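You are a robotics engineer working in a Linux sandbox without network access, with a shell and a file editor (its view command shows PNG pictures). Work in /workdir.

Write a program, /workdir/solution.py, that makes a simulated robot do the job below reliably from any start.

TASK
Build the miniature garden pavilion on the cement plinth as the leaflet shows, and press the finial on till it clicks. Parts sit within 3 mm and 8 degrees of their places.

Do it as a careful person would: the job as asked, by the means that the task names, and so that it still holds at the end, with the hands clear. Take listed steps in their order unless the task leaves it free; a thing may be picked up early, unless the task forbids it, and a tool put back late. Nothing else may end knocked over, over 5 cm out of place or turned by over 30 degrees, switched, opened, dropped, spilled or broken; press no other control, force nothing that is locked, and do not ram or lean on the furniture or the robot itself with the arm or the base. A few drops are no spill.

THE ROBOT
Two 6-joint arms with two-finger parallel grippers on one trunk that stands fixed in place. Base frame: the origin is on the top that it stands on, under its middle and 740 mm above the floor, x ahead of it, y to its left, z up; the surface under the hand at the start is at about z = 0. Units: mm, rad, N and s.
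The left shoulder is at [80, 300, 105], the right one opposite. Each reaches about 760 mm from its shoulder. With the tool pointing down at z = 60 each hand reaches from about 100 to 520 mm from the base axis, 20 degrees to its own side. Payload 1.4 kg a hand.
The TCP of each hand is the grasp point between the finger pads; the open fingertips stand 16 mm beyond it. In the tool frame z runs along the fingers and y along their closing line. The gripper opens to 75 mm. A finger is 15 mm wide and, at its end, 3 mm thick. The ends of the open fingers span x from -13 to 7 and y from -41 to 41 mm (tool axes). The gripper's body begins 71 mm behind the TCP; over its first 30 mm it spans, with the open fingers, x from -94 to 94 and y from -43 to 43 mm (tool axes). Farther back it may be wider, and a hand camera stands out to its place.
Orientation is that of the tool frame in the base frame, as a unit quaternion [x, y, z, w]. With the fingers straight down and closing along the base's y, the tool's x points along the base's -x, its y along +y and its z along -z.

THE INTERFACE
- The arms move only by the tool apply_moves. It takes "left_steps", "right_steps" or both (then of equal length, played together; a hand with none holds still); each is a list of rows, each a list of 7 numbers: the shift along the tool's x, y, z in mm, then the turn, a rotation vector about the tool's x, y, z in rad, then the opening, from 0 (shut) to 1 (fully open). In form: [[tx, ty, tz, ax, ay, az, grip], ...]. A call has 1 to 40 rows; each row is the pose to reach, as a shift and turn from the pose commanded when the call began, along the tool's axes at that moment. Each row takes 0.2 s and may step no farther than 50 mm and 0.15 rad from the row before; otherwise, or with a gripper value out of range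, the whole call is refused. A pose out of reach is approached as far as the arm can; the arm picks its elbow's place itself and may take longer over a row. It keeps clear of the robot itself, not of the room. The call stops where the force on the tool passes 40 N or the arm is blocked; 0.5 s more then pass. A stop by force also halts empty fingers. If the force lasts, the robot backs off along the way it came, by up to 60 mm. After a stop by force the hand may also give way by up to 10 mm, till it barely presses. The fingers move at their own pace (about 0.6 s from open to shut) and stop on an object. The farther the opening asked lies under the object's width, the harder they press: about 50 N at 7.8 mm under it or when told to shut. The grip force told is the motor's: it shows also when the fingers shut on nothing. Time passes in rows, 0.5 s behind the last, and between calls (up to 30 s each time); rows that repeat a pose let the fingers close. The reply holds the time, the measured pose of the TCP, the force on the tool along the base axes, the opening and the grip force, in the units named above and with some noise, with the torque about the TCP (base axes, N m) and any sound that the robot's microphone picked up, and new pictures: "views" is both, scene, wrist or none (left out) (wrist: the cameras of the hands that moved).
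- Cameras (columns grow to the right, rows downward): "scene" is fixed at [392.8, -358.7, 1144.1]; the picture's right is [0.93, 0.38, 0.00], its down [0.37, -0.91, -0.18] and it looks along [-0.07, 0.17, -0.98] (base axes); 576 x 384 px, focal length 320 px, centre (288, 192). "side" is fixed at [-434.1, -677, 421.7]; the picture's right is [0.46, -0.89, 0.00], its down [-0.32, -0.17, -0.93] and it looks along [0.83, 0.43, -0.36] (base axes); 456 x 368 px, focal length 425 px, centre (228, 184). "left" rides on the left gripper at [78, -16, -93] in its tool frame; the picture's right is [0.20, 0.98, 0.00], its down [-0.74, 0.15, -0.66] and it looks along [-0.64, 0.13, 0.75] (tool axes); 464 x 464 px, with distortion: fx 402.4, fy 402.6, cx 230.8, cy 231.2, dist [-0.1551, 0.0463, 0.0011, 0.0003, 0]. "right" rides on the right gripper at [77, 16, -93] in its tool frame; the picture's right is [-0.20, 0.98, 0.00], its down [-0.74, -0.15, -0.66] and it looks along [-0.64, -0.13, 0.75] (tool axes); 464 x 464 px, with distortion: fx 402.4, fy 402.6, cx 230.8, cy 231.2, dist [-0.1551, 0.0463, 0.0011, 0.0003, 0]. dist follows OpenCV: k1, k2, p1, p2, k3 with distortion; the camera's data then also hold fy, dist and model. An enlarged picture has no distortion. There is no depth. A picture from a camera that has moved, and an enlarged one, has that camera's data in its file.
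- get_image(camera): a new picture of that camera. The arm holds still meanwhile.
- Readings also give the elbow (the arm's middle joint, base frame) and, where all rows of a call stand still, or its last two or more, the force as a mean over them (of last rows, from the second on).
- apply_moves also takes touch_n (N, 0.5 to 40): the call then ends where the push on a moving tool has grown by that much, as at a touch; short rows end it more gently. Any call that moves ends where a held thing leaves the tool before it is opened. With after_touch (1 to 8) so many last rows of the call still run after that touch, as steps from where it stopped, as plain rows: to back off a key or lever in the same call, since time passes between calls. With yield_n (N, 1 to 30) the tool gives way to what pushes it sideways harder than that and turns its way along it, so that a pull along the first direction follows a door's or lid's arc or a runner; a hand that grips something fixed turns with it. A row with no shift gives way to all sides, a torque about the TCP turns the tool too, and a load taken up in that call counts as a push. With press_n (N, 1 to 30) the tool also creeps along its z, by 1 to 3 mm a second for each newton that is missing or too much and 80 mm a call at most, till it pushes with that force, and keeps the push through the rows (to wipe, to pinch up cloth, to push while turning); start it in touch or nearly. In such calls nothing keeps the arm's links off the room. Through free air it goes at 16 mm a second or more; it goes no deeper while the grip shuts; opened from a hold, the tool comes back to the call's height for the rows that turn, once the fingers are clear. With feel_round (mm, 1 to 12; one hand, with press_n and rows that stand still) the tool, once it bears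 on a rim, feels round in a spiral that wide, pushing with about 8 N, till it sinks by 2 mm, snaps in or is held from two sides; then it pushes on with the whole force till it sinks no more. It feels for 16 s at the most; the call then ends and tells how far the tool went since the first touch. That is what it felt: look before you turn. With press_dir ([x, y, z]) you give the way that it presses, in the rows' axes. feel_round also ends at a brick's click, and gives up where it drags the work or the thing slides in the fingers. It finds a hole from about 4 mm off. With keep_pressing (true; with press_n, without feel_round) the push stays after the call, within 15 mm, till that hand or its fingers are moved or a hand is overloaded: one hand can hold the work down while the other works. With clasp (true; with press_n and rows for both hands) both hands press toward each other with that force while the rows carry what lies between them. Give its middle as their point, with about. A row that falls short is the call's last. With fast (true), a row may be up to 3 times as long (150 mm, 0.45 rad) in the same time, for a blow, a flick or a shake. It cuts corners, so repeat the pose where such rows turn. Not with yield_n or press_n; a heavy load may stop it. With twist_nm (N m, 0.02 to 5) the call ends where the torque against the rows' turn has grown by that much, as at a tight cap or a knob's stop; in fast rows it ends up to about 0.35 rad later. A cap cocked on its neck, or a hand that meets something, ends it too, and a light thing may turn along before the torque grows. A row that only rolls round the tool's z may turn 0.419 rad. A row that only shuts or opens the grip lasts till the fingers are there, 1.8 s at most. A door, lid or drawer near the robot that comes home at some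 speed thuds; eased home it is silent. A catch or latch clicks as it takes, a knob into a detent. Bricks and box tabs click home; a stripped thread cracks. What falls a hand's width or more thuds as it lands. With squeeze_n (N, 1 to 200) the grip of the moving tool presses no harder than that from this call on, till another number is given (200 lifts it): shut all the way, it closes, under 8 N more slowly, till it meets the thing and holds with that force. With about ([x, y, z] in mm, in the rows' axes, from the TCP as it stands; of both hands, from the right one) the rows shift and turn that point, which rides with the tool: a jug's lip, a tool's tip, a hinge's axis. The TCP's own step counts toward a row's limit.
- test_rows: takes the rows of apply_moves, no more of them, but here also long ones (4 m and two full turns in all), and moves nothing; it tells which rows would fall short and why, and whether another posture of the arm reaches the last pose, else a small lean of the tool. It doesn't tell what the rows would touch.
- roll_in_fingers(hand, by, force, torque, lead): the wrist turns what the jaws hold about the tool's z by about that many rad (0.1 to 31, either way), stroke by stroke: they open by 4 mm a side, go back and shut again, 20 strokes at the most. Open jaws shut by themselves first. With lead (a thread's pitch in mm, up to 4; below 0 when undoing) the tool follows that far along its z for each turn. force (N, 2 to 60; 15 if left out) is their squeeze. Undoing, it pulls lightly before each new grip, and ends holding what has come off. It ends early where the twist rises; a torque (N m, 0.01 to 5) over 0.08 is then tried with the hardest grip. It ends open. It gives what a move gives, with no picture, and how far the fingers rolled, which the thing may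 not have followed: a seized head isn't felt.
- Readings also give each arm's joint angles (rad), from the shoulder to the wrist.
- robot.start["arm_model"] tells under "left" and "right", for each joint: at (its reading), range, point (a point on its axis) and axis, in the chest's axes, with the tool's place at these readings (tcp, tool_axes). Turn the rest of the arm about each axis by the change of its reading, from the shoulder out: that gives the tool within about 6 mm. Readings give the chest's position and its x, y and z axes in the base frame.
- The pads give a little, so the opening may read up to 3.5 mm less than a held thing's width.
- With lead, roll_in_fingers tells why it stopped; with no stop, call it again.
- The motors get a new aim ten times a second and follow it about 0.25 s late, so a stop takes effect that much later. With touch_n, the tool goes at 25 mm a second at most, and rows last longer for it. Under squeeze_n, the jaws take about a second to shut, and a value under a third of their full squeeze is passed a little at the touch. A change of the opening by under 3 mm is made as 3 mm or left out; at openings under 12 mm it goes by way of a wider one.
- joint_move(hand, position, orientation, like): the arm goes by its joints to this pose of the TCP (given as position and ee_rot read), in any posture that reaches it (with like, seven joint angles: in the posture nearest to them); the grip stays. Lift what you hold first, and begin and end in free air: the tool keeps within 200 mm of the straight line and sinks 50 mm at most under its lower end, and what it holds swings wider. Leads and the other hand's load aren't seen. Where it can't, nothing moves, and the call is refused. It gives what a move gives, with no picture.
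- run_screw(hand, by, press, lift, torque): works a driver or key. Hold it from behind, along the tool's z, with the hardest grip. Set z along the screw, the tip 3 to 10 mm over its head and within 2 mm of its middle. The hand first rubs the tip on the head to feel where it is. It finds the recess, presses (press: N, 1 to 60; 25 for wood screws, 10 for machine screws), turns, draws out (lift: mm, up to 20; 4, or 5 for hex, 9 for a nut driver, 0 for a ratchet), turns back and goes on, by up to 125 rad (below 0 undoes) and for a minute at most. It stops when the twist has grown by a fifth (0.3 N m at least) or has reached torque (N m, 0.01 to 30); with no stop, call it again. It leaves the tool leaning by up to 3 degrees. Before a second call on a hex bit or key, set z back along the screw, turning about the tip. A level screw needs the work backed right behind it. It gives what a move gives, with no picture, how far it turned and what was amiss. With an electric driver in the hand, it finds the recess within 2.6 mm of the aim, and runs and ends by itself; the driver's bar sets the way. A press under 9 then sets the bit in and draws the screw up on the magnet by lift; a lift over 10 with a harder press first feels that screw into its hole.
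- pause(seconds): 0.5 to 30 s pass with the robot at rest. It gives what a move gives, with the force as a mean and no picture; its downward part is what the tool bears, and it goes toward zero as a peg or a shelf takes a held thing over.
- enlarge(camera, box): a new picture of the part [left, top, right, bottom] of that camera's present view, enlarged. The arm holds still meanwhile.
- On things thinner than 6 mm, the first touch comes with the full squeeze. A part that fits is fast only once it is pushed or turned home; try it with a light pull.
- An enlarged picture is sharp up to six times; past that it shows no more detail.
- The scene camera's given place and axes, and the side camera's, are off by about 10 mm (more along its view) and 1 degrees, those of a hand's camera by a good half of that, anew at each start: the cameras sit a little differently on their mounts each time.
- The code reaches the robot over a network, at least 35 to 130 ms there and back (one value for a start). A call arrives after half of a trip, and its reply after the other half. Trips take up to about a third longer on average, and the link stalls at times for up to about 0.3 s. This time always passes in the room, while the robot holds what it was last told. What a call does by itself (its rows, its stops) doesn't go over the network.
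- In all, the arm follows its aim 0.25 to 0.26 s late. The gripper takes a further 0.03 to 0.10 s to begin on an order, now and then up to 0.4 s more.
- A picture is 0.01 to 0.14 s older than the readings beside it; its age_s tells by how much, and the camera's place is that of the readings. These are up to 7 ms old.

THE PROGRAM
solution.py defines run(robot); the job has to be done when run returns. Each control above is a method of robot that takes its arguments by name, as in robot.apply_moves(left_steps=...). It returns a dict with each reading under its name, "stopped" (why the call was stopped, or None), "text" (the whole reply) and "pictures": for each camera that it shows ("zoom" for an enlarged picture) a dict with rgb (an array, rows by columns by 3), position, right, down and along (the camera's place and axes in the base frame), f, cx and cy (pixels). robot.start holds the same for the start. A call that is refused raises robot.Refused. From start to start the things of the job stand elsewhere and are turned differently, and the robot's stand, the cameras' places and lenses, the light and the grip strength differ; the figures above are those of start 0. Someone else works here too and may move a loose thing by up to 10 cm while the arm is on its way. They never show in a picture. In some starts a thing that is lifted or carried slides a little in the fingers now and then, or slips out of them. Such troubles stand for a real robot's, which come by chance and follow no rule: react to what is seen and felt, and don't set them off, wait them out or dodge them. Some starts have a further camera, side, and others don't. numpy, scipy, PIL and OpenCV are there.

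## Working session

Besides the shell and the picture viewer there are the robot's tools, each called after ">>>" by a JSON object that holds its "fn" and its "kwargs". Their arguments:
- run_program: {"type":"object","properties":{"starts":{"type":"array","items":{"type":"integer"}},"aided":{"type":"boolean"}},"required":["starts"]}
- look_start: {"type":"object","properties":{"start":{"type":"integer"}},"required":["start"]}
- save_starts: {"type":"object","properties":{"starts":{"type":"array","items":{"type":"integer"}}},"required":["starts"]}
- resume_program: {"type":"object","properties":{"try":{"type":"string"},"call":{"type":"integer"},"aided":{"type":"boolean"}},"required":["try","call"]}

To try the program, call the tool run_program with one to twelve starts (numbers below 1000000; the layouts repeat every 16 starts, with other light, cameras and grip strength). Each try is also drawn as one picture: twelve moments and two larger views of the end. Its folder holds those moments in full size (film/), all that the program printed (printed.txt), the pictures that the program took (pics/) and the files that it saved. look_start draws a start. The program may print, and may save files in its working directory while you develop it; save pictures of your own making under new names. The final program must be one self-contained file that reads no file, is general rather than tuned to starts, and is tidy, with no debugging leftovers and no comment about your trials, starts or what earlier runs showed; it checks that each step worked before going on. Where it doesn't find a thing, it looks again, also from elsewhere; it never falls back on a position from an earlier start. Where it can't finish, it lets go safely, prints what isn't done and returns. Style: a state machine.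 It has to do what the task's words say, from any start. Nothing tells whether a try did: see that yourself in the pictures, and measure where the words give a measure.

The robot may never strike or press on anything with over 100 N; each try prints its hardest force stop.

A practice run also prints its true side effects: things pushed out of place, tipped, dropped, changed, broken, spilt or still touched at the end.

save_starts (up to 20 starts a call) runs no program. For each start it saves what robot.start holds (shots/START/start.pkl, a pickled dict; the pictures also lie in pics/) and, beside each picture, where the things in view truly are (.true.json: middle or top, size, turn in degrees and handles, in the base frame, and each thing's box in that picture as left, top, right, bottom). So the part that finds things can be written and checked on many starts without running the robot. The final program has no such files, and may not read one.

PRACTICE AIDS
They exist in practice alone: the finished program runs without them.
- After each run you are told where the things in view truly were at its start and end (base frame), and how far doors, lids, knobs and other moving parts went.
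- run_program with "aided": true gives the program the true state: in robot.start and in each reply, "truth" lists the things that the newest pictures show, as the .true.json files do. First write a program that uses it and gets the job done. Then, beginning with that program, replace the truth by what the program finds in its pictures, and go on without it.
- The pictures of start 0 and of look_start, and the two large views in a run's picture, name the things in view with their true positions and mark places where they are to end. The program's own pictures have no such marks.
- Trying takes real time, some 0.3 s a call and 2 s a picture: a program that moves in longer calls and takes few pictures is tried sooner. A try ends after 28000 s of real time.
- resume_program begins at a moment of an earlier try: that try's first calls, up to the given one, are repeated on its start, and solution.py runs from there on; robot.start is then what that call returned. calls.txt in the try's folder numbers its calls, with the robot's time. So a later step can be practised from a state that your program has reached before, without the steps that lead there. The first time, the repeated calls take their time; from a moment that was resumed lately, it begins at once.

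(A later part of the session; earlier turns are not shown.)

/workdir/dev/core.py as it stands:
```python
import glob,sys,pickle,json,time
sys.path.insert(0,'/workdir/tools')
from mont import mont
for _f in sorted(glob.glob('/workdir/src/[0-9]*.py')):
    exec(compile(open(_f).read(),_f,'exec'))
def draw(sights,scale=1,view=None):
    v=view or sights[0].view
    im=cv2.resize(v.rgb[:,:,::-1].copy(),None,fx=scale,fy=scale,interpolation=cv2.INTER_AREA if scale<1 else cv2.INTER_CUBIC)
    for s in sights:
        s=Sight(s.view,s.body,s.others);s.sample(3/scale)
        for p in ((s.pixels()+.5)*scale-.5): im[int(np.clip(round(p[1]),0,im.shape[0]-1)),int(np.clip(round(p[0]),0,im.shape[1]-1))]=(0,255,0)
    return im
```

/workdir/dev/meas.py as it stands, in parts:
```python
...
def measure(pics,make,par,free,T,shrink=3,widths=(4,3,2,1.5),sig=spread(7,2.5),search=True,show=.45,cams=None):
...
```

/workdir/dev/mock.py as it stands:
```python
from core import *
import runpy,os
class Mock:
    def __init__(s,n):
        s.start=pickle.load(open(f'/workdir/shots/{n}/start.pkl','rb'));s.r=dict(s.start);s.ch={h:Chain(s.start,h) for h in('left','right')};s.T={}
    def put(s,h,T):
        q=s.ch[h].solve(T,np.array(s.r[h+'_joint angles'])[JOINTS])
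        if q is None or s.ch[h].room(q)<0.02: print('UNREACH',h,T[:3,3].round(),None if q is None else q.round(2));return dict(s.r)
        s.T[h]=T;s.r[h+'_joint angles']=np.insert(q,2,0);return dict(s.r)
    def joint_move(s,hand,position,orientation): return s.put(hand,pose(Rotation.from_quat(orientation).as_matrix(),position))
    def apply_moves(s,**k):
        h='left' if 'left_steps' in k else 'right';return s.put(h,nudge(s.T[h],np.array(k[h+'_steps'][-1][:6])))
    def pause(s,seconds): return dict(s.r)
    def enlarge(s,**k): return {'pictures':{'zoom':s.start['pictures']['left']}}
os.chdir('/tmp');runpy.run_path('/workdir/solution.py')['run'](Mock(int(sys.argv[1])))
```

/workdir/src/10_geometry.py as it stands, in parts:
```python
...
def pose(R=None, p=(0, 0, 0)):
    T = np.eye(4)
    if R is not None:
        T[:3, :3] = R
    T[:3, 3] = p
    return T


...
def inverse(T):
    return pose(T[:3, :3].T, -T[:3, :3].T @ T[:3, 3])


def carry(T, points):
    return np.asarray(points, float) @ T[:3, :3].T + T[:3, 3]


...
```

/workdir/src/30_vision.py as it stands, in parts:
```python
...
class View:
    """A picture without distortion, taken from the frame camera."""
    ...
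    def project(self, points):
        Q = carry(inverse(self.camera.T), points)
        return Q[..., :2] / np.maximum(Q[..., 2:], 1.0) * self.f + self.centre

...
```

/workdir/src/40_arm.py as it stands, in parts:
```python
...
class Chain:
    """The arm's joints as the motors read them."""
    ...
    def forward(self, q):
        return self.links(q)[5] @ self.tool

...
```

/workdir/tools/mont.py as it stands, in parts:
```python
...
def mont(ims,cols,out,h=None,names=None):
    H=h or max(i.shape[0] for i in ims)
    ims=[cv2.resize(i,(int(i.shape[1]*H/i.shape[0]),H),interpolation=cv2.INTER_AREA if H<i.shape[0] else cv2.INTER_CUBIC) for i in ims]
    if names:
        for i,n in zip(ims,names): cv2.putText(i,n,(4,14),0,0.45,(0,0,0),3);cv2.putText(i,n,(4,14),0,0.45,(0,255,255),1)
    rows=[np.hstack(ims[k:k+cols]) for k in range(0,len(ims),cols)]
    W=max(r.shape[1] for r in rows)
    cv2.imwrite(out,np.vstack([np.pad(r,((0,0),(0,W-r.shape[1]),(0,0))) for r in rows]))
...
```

View /workdir/view/m.png

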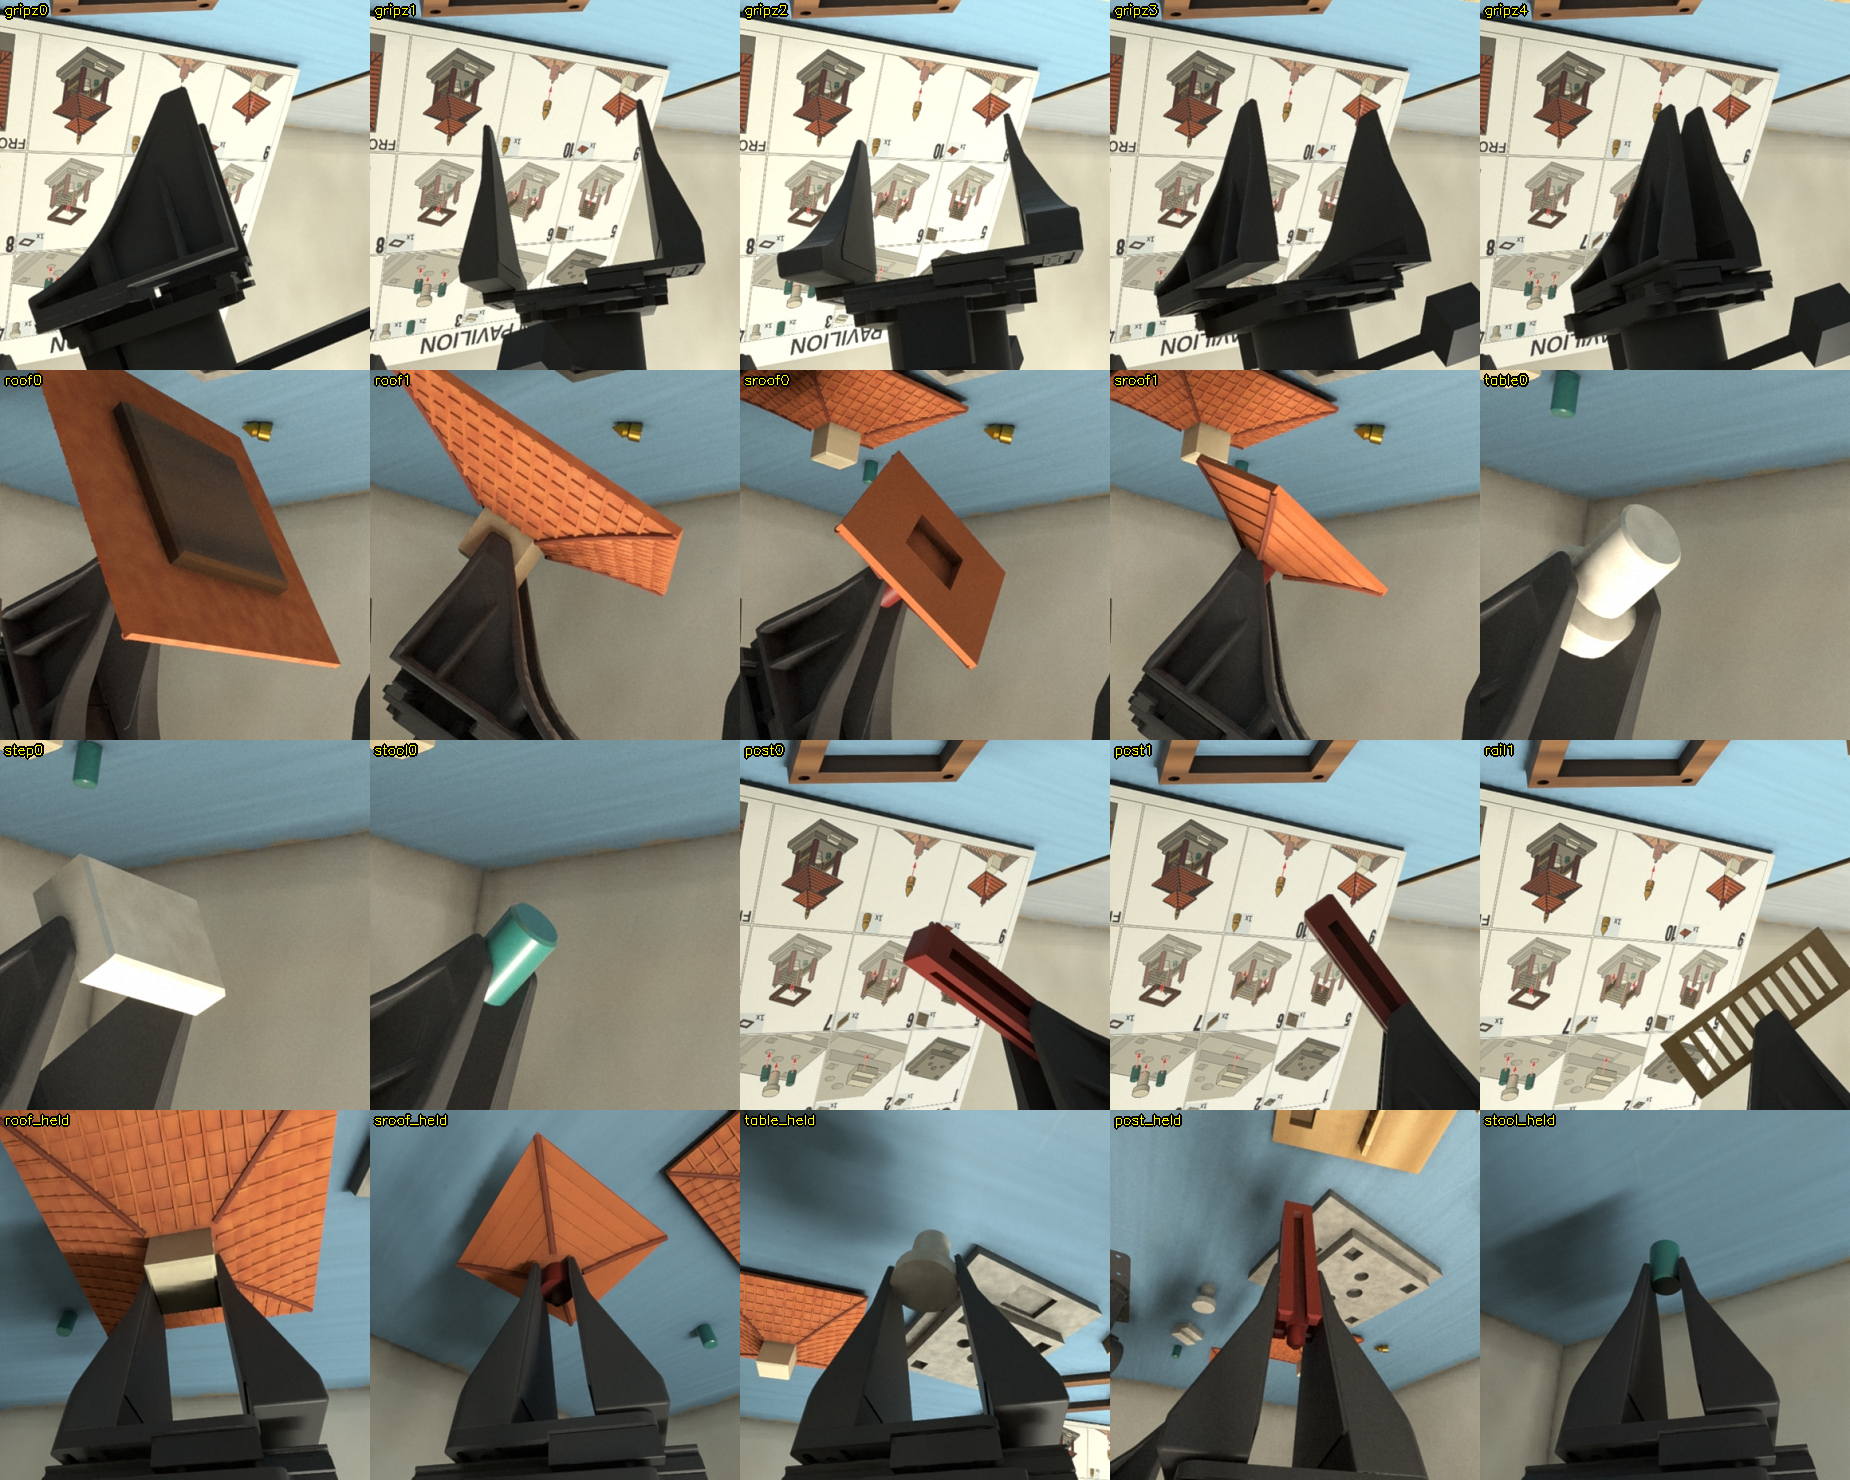

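```bash
cd /workdir
cd dev; cat > m4.py <<'E'
from meas import *
L9=pickle.load(open('/workdir/runs/009_start13/log.pkl','rb'));L10=pickle.load(open('/workdir/runs/010_start13/log.pkl','rb'))
D9={e[0]:e for e in L9};D={e[0]:e for e in L10}
chL=Chain(L10[0][1],'left');chR=Chain(L10[0][1],'right')
def rectify(v,T,org,a,b,ra,rb,k=4):
    g=np.mgrid[rb[0]:rb[1]:1/k,ra[0]:ra[1]:1/k];P=org+g[1][...,None]*a+g[0][...,None]*b
    uv=v.project(carry(T,P)).astype(np.float32);im=cv2.remap(v.rgb[:,:,::-1],uv[...,0],uv[...,1],cv2.INTER_CUBIC)
    im=(255*(im/255.)**.55).astype(np.uint8)
    for x in range(-200,200,10):
        c=(0,0,255) if x==0 else (0,150,0)
        im[::3,int(np.clip((x-ra[0])*k,0,im.shape[1]-1))]=c;im[int(np.clip((x-rb[0])*k,0,im.shape[0]-1)),::3]=c
    return im
out=[]
v=View(D['gripz0'][1]);T=chL.forward(D['L0'][1]);print(carry(inverse(T),v.told[:3,3]))
out.append(rectify(v,T,np.array([0,-40.,0]),X,Z,(-110,50),(-120,30)))
v=View(D['gripz1'][1]);T=chL.forward(D['L1'][1]);print(carry(inverse(T),v.told[:3,3]))
out.append(rectify(v,T,np.array([5,0.,0]),Y,Z,(-80,80),(-120,30)))
v=View(D9['fingz1'][1]);T=chR.forward(D9['fingz1'][2])
im=v.rgb[:,:,::-1];out.append(cv2.resize((255*(im[190:,:]/255.)**.5).astype(np.uint8),None,fx=1.5,fy=1.5))
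mont(out,3,'/workdir/view/m.png',600)
E
python3 m4.py
```

```text
[  36.98431403 -366.86353439  -90.18286555]
[ 353.72395556   36.96544024 -121.13775242]
```

View /workdir/view/m.png

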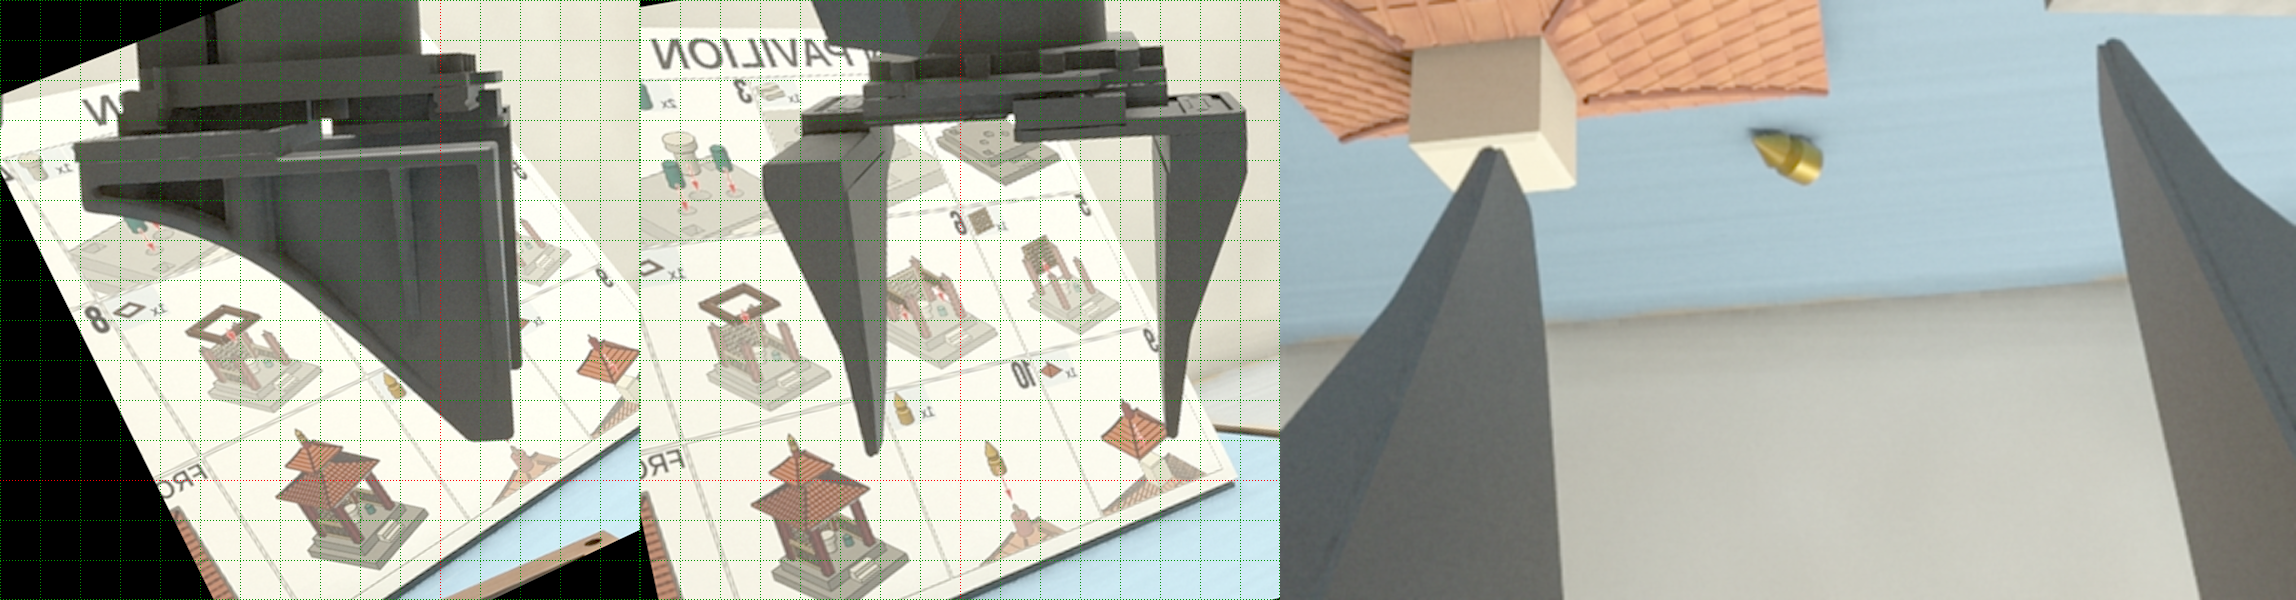

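```bash
cd /workdir; ls . src dev tools runs; cat src/10_geometry.py src/20_shape.py
```

```text
.:
__pycache__
dev
pics
runs
shots
solution.py
src
start0
tools
view

dev:
a4.py
a_arm.py
a_arm2.py
a_arm3.py
arm13.pkl
core.py
kin0.py
m2.py
m3.py
m4.py
m_plinth.py
meas.py
mock.py
p1.py
p2.py
pa.py
plinthviews.pkl
rackcams.pkl
vis0.py

runs:
002_start1
003_start1
004_start1
005_start1
006_start13
007_start13
008_start13
009_start13
010_start13

src:
10_geometry.py
20_shape.py
30_vision.py
40_arm.py

tools:
build.sh
mont.py
remosaic.py
sheet.py
import cv2
import numpy as np
from scipy.spatial import ConvexHull
from scipy.spatial.transform import Rotation

# ----------------------------------------------------------------------------
# Poses: 4x4 matrices, mm and rad. A small change of pose is (shift, turn).
# ----------------------------------------------------------------------------

X, Y, Z = np.eye(3)
DEG = np.pi / 180


def turn(vector):
    return cv2.Rodrigues(np.asarray(vector, float))[0]


def turn_vector(R):
    return Rotation.from_matrix(R).as_rotvec()


def nearest_rotation(M):
    u, _, vt = np.linalg.svd(M)
    return u @ vt


def pose(R=None, p=(0, 0, 0)):
    T = np.eye(4)
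    if R is not None:
        T[:3, :3] = R
    T[:3, 3] = p
    return T


def flat_pose(x, y, z=0.0, yaw=0.0):
    return pose(turn(Z * yaw), (x, y, z))


def inverse(T):
    return pose(T[:3, :3].T, -T[:3, :3].T @ T[:3, 3])


def carry(T, points):
    return np.asarray(points, float) @ T[:3, :3].T + T[:3, 3]


def nudge(T, change):
    return T @ pose(turn(change[3:]), change[:3])


def gap(A, B):
    """The change, along A's axes, that takes A to B."""
    D = inverse(A) @ B
    return np.r_[D[:3, 3], turn_vector(D[:3, :3])]


def shifted(T, by):
    return pose(T[:3, :3], T[:3, 3] + by)


def yaw_of(T):
    return np.arctan2(T[1, 0] - T[0, 1], T[0, 0] + T[1, 1])


def lean_of(T):
    return np.arccos(np.clip(T[2, 2], -1, 1))


def length(v):
    return float(np.linalg.norm(v))


def unit(v):
    return np.asarray(v, float) / max(length(v), 1e-9)


def adjoint(T):
    A = np.zeros((6, 6))
    A[:3, :3] = A[3:, 3:] = T[:3, :3]
    A[:3, 3:] = np.cross(T[:3, 3], T[:3, :3].T).T
    return A


def spread(shift, degrees):
    """Standard deviations of a pose; each argument is one number or three."""
    return np.r_[np.ones(3) * shift, np.ones(3) * degrees * DEG]


# ----------------------------------------------------------------------------
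# Shapes: convex solids that hide things, and the edges that a camera sees.
# ----------------------------------------------------------------------------

def rectangle(width, depth, x=0.0, y=0.0):
    return np.array([[-1, -1], [1, -1], [1, 1], [-1, 1]]) * [width / 2, depth / 2] + [x, y]


def circle(radius, x=0.0, y=0.0, n=24):
    a = np.arange(n) * 2 * np.pi / n
    return np.c_[x + radius * np.cos(a), y + radius * np.sin(a)]


def at_height(outline, z):
    return np.c_[outline, np.full(len(outline), float(z))]


class Shape:
    def __init__(self, colour=None):
        self.colour = colour
        self.corners, self.lines, self.flanks = [], [], []
        self._planes = None

    def solid(self, corners):
        self.corners.append(np.array(corners, float))
        return self

    def loop(self, points):
        self.lines += list(zip(points, np.roll(points, -1, 0)))
        return self

    def rim(self, outline, z):
        return self.loop(at_height(outline, z))

    def loft(self, low, z0, high, z1, foot=True, top=True, sides=True):
        A, B = at_height(low, z0), at_height(high, z1)
        for ring in [A] * foot + [B] * top:
            self.loop(ring)
        self.lines += list(zip(A, B)) * sides
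        return self.solid(np.vstack([A, B]))

    def block(self, outline, z0, z1, **edges):
        return self.loft(outline, z0, outline, z1, **edges)

    def lathe(self, profile, rims=None):
        """A body turned about z, from (radius, height) pairs; rims: the pairs that show as circles."""
        for (r0, z0), (r1, z1) in zip(profile, profile[1:]):
            if z1 > z0:
                self.loft(circle(r0, n=16), z0, circle(r1, n=16), z1, False, False, False)
                self.flanks.append((r0, z0, r1, z1))
        for k in range(len(profile)) if rims is None else rims:
            self.rim(circle(profile[k][0], n=32), profile[k][1])
        return self

    @property
    def planes(self):
        """All solids' face planes, and where each solid's planes begin."""
        if self._planes is None:
            faces = [ConvexHull(c).equations for c in self.corners]
            faces = [f[np.unique(f.round(3), axis=0, return_index=True)[1]] for f in faces]
            self._planes = np.vstack(faces), np.cumsum([0] + [len(f) for f in faces[:-1]])
        return self._planes

    def edges(self, eye):
        """The fixed edges, and the outlines of round flanks as seen from eye."""
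        lines = list(self.lines)
        away, bearing = max(np.hypot(*eye[:2]), 1e-6), np.arctan2(eye[1], eye[0])
        for r0, z0, r1, z1 in self.flanks:
            cosine = (r0 + (r1 - r0) / (z1 - z0) * (eye[2] - z0)) / away
            for side in (-1, 1) if abs(cosine) < 1 else ():
                a = bearing + side * np.arccos(cosine)
                lines.append(([r0 * np.cos(a), r0 * np.sin(a), z0], [r1 * np.cos(a), r1 * np.sin(a), z1]))
        return np.array(lines, float).reshape(-1, 2, 3)

    def hides(self, points, eye, grow=-0.12):
        planes, first = self.planes
        out = points @ planes[:, :3].T + planes[:, 3] - grow
        rate = (eye - points) @ planes[:, :3].T + 1e-12
        cross = -out / rate
        enter = np.maximum.reduceat(np.where(rate < 0, cross, 0), first, axis=1)
        leave = np.minimum.reduceat(np.where(rate > 0, cross, 1), first, axis=1)
        return (np.maximum(enter, 0) < np.minimum(leave, 1)).any(1)

    def distance(self, points):
        """A lower bound of each point's distance from the shape; below 0 inside."""
        planes, first = self.planes
        return np.maximum.reduceat(points @ planes[:, :3].T + planes[:, 3], first, axis=1).min(1)
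```

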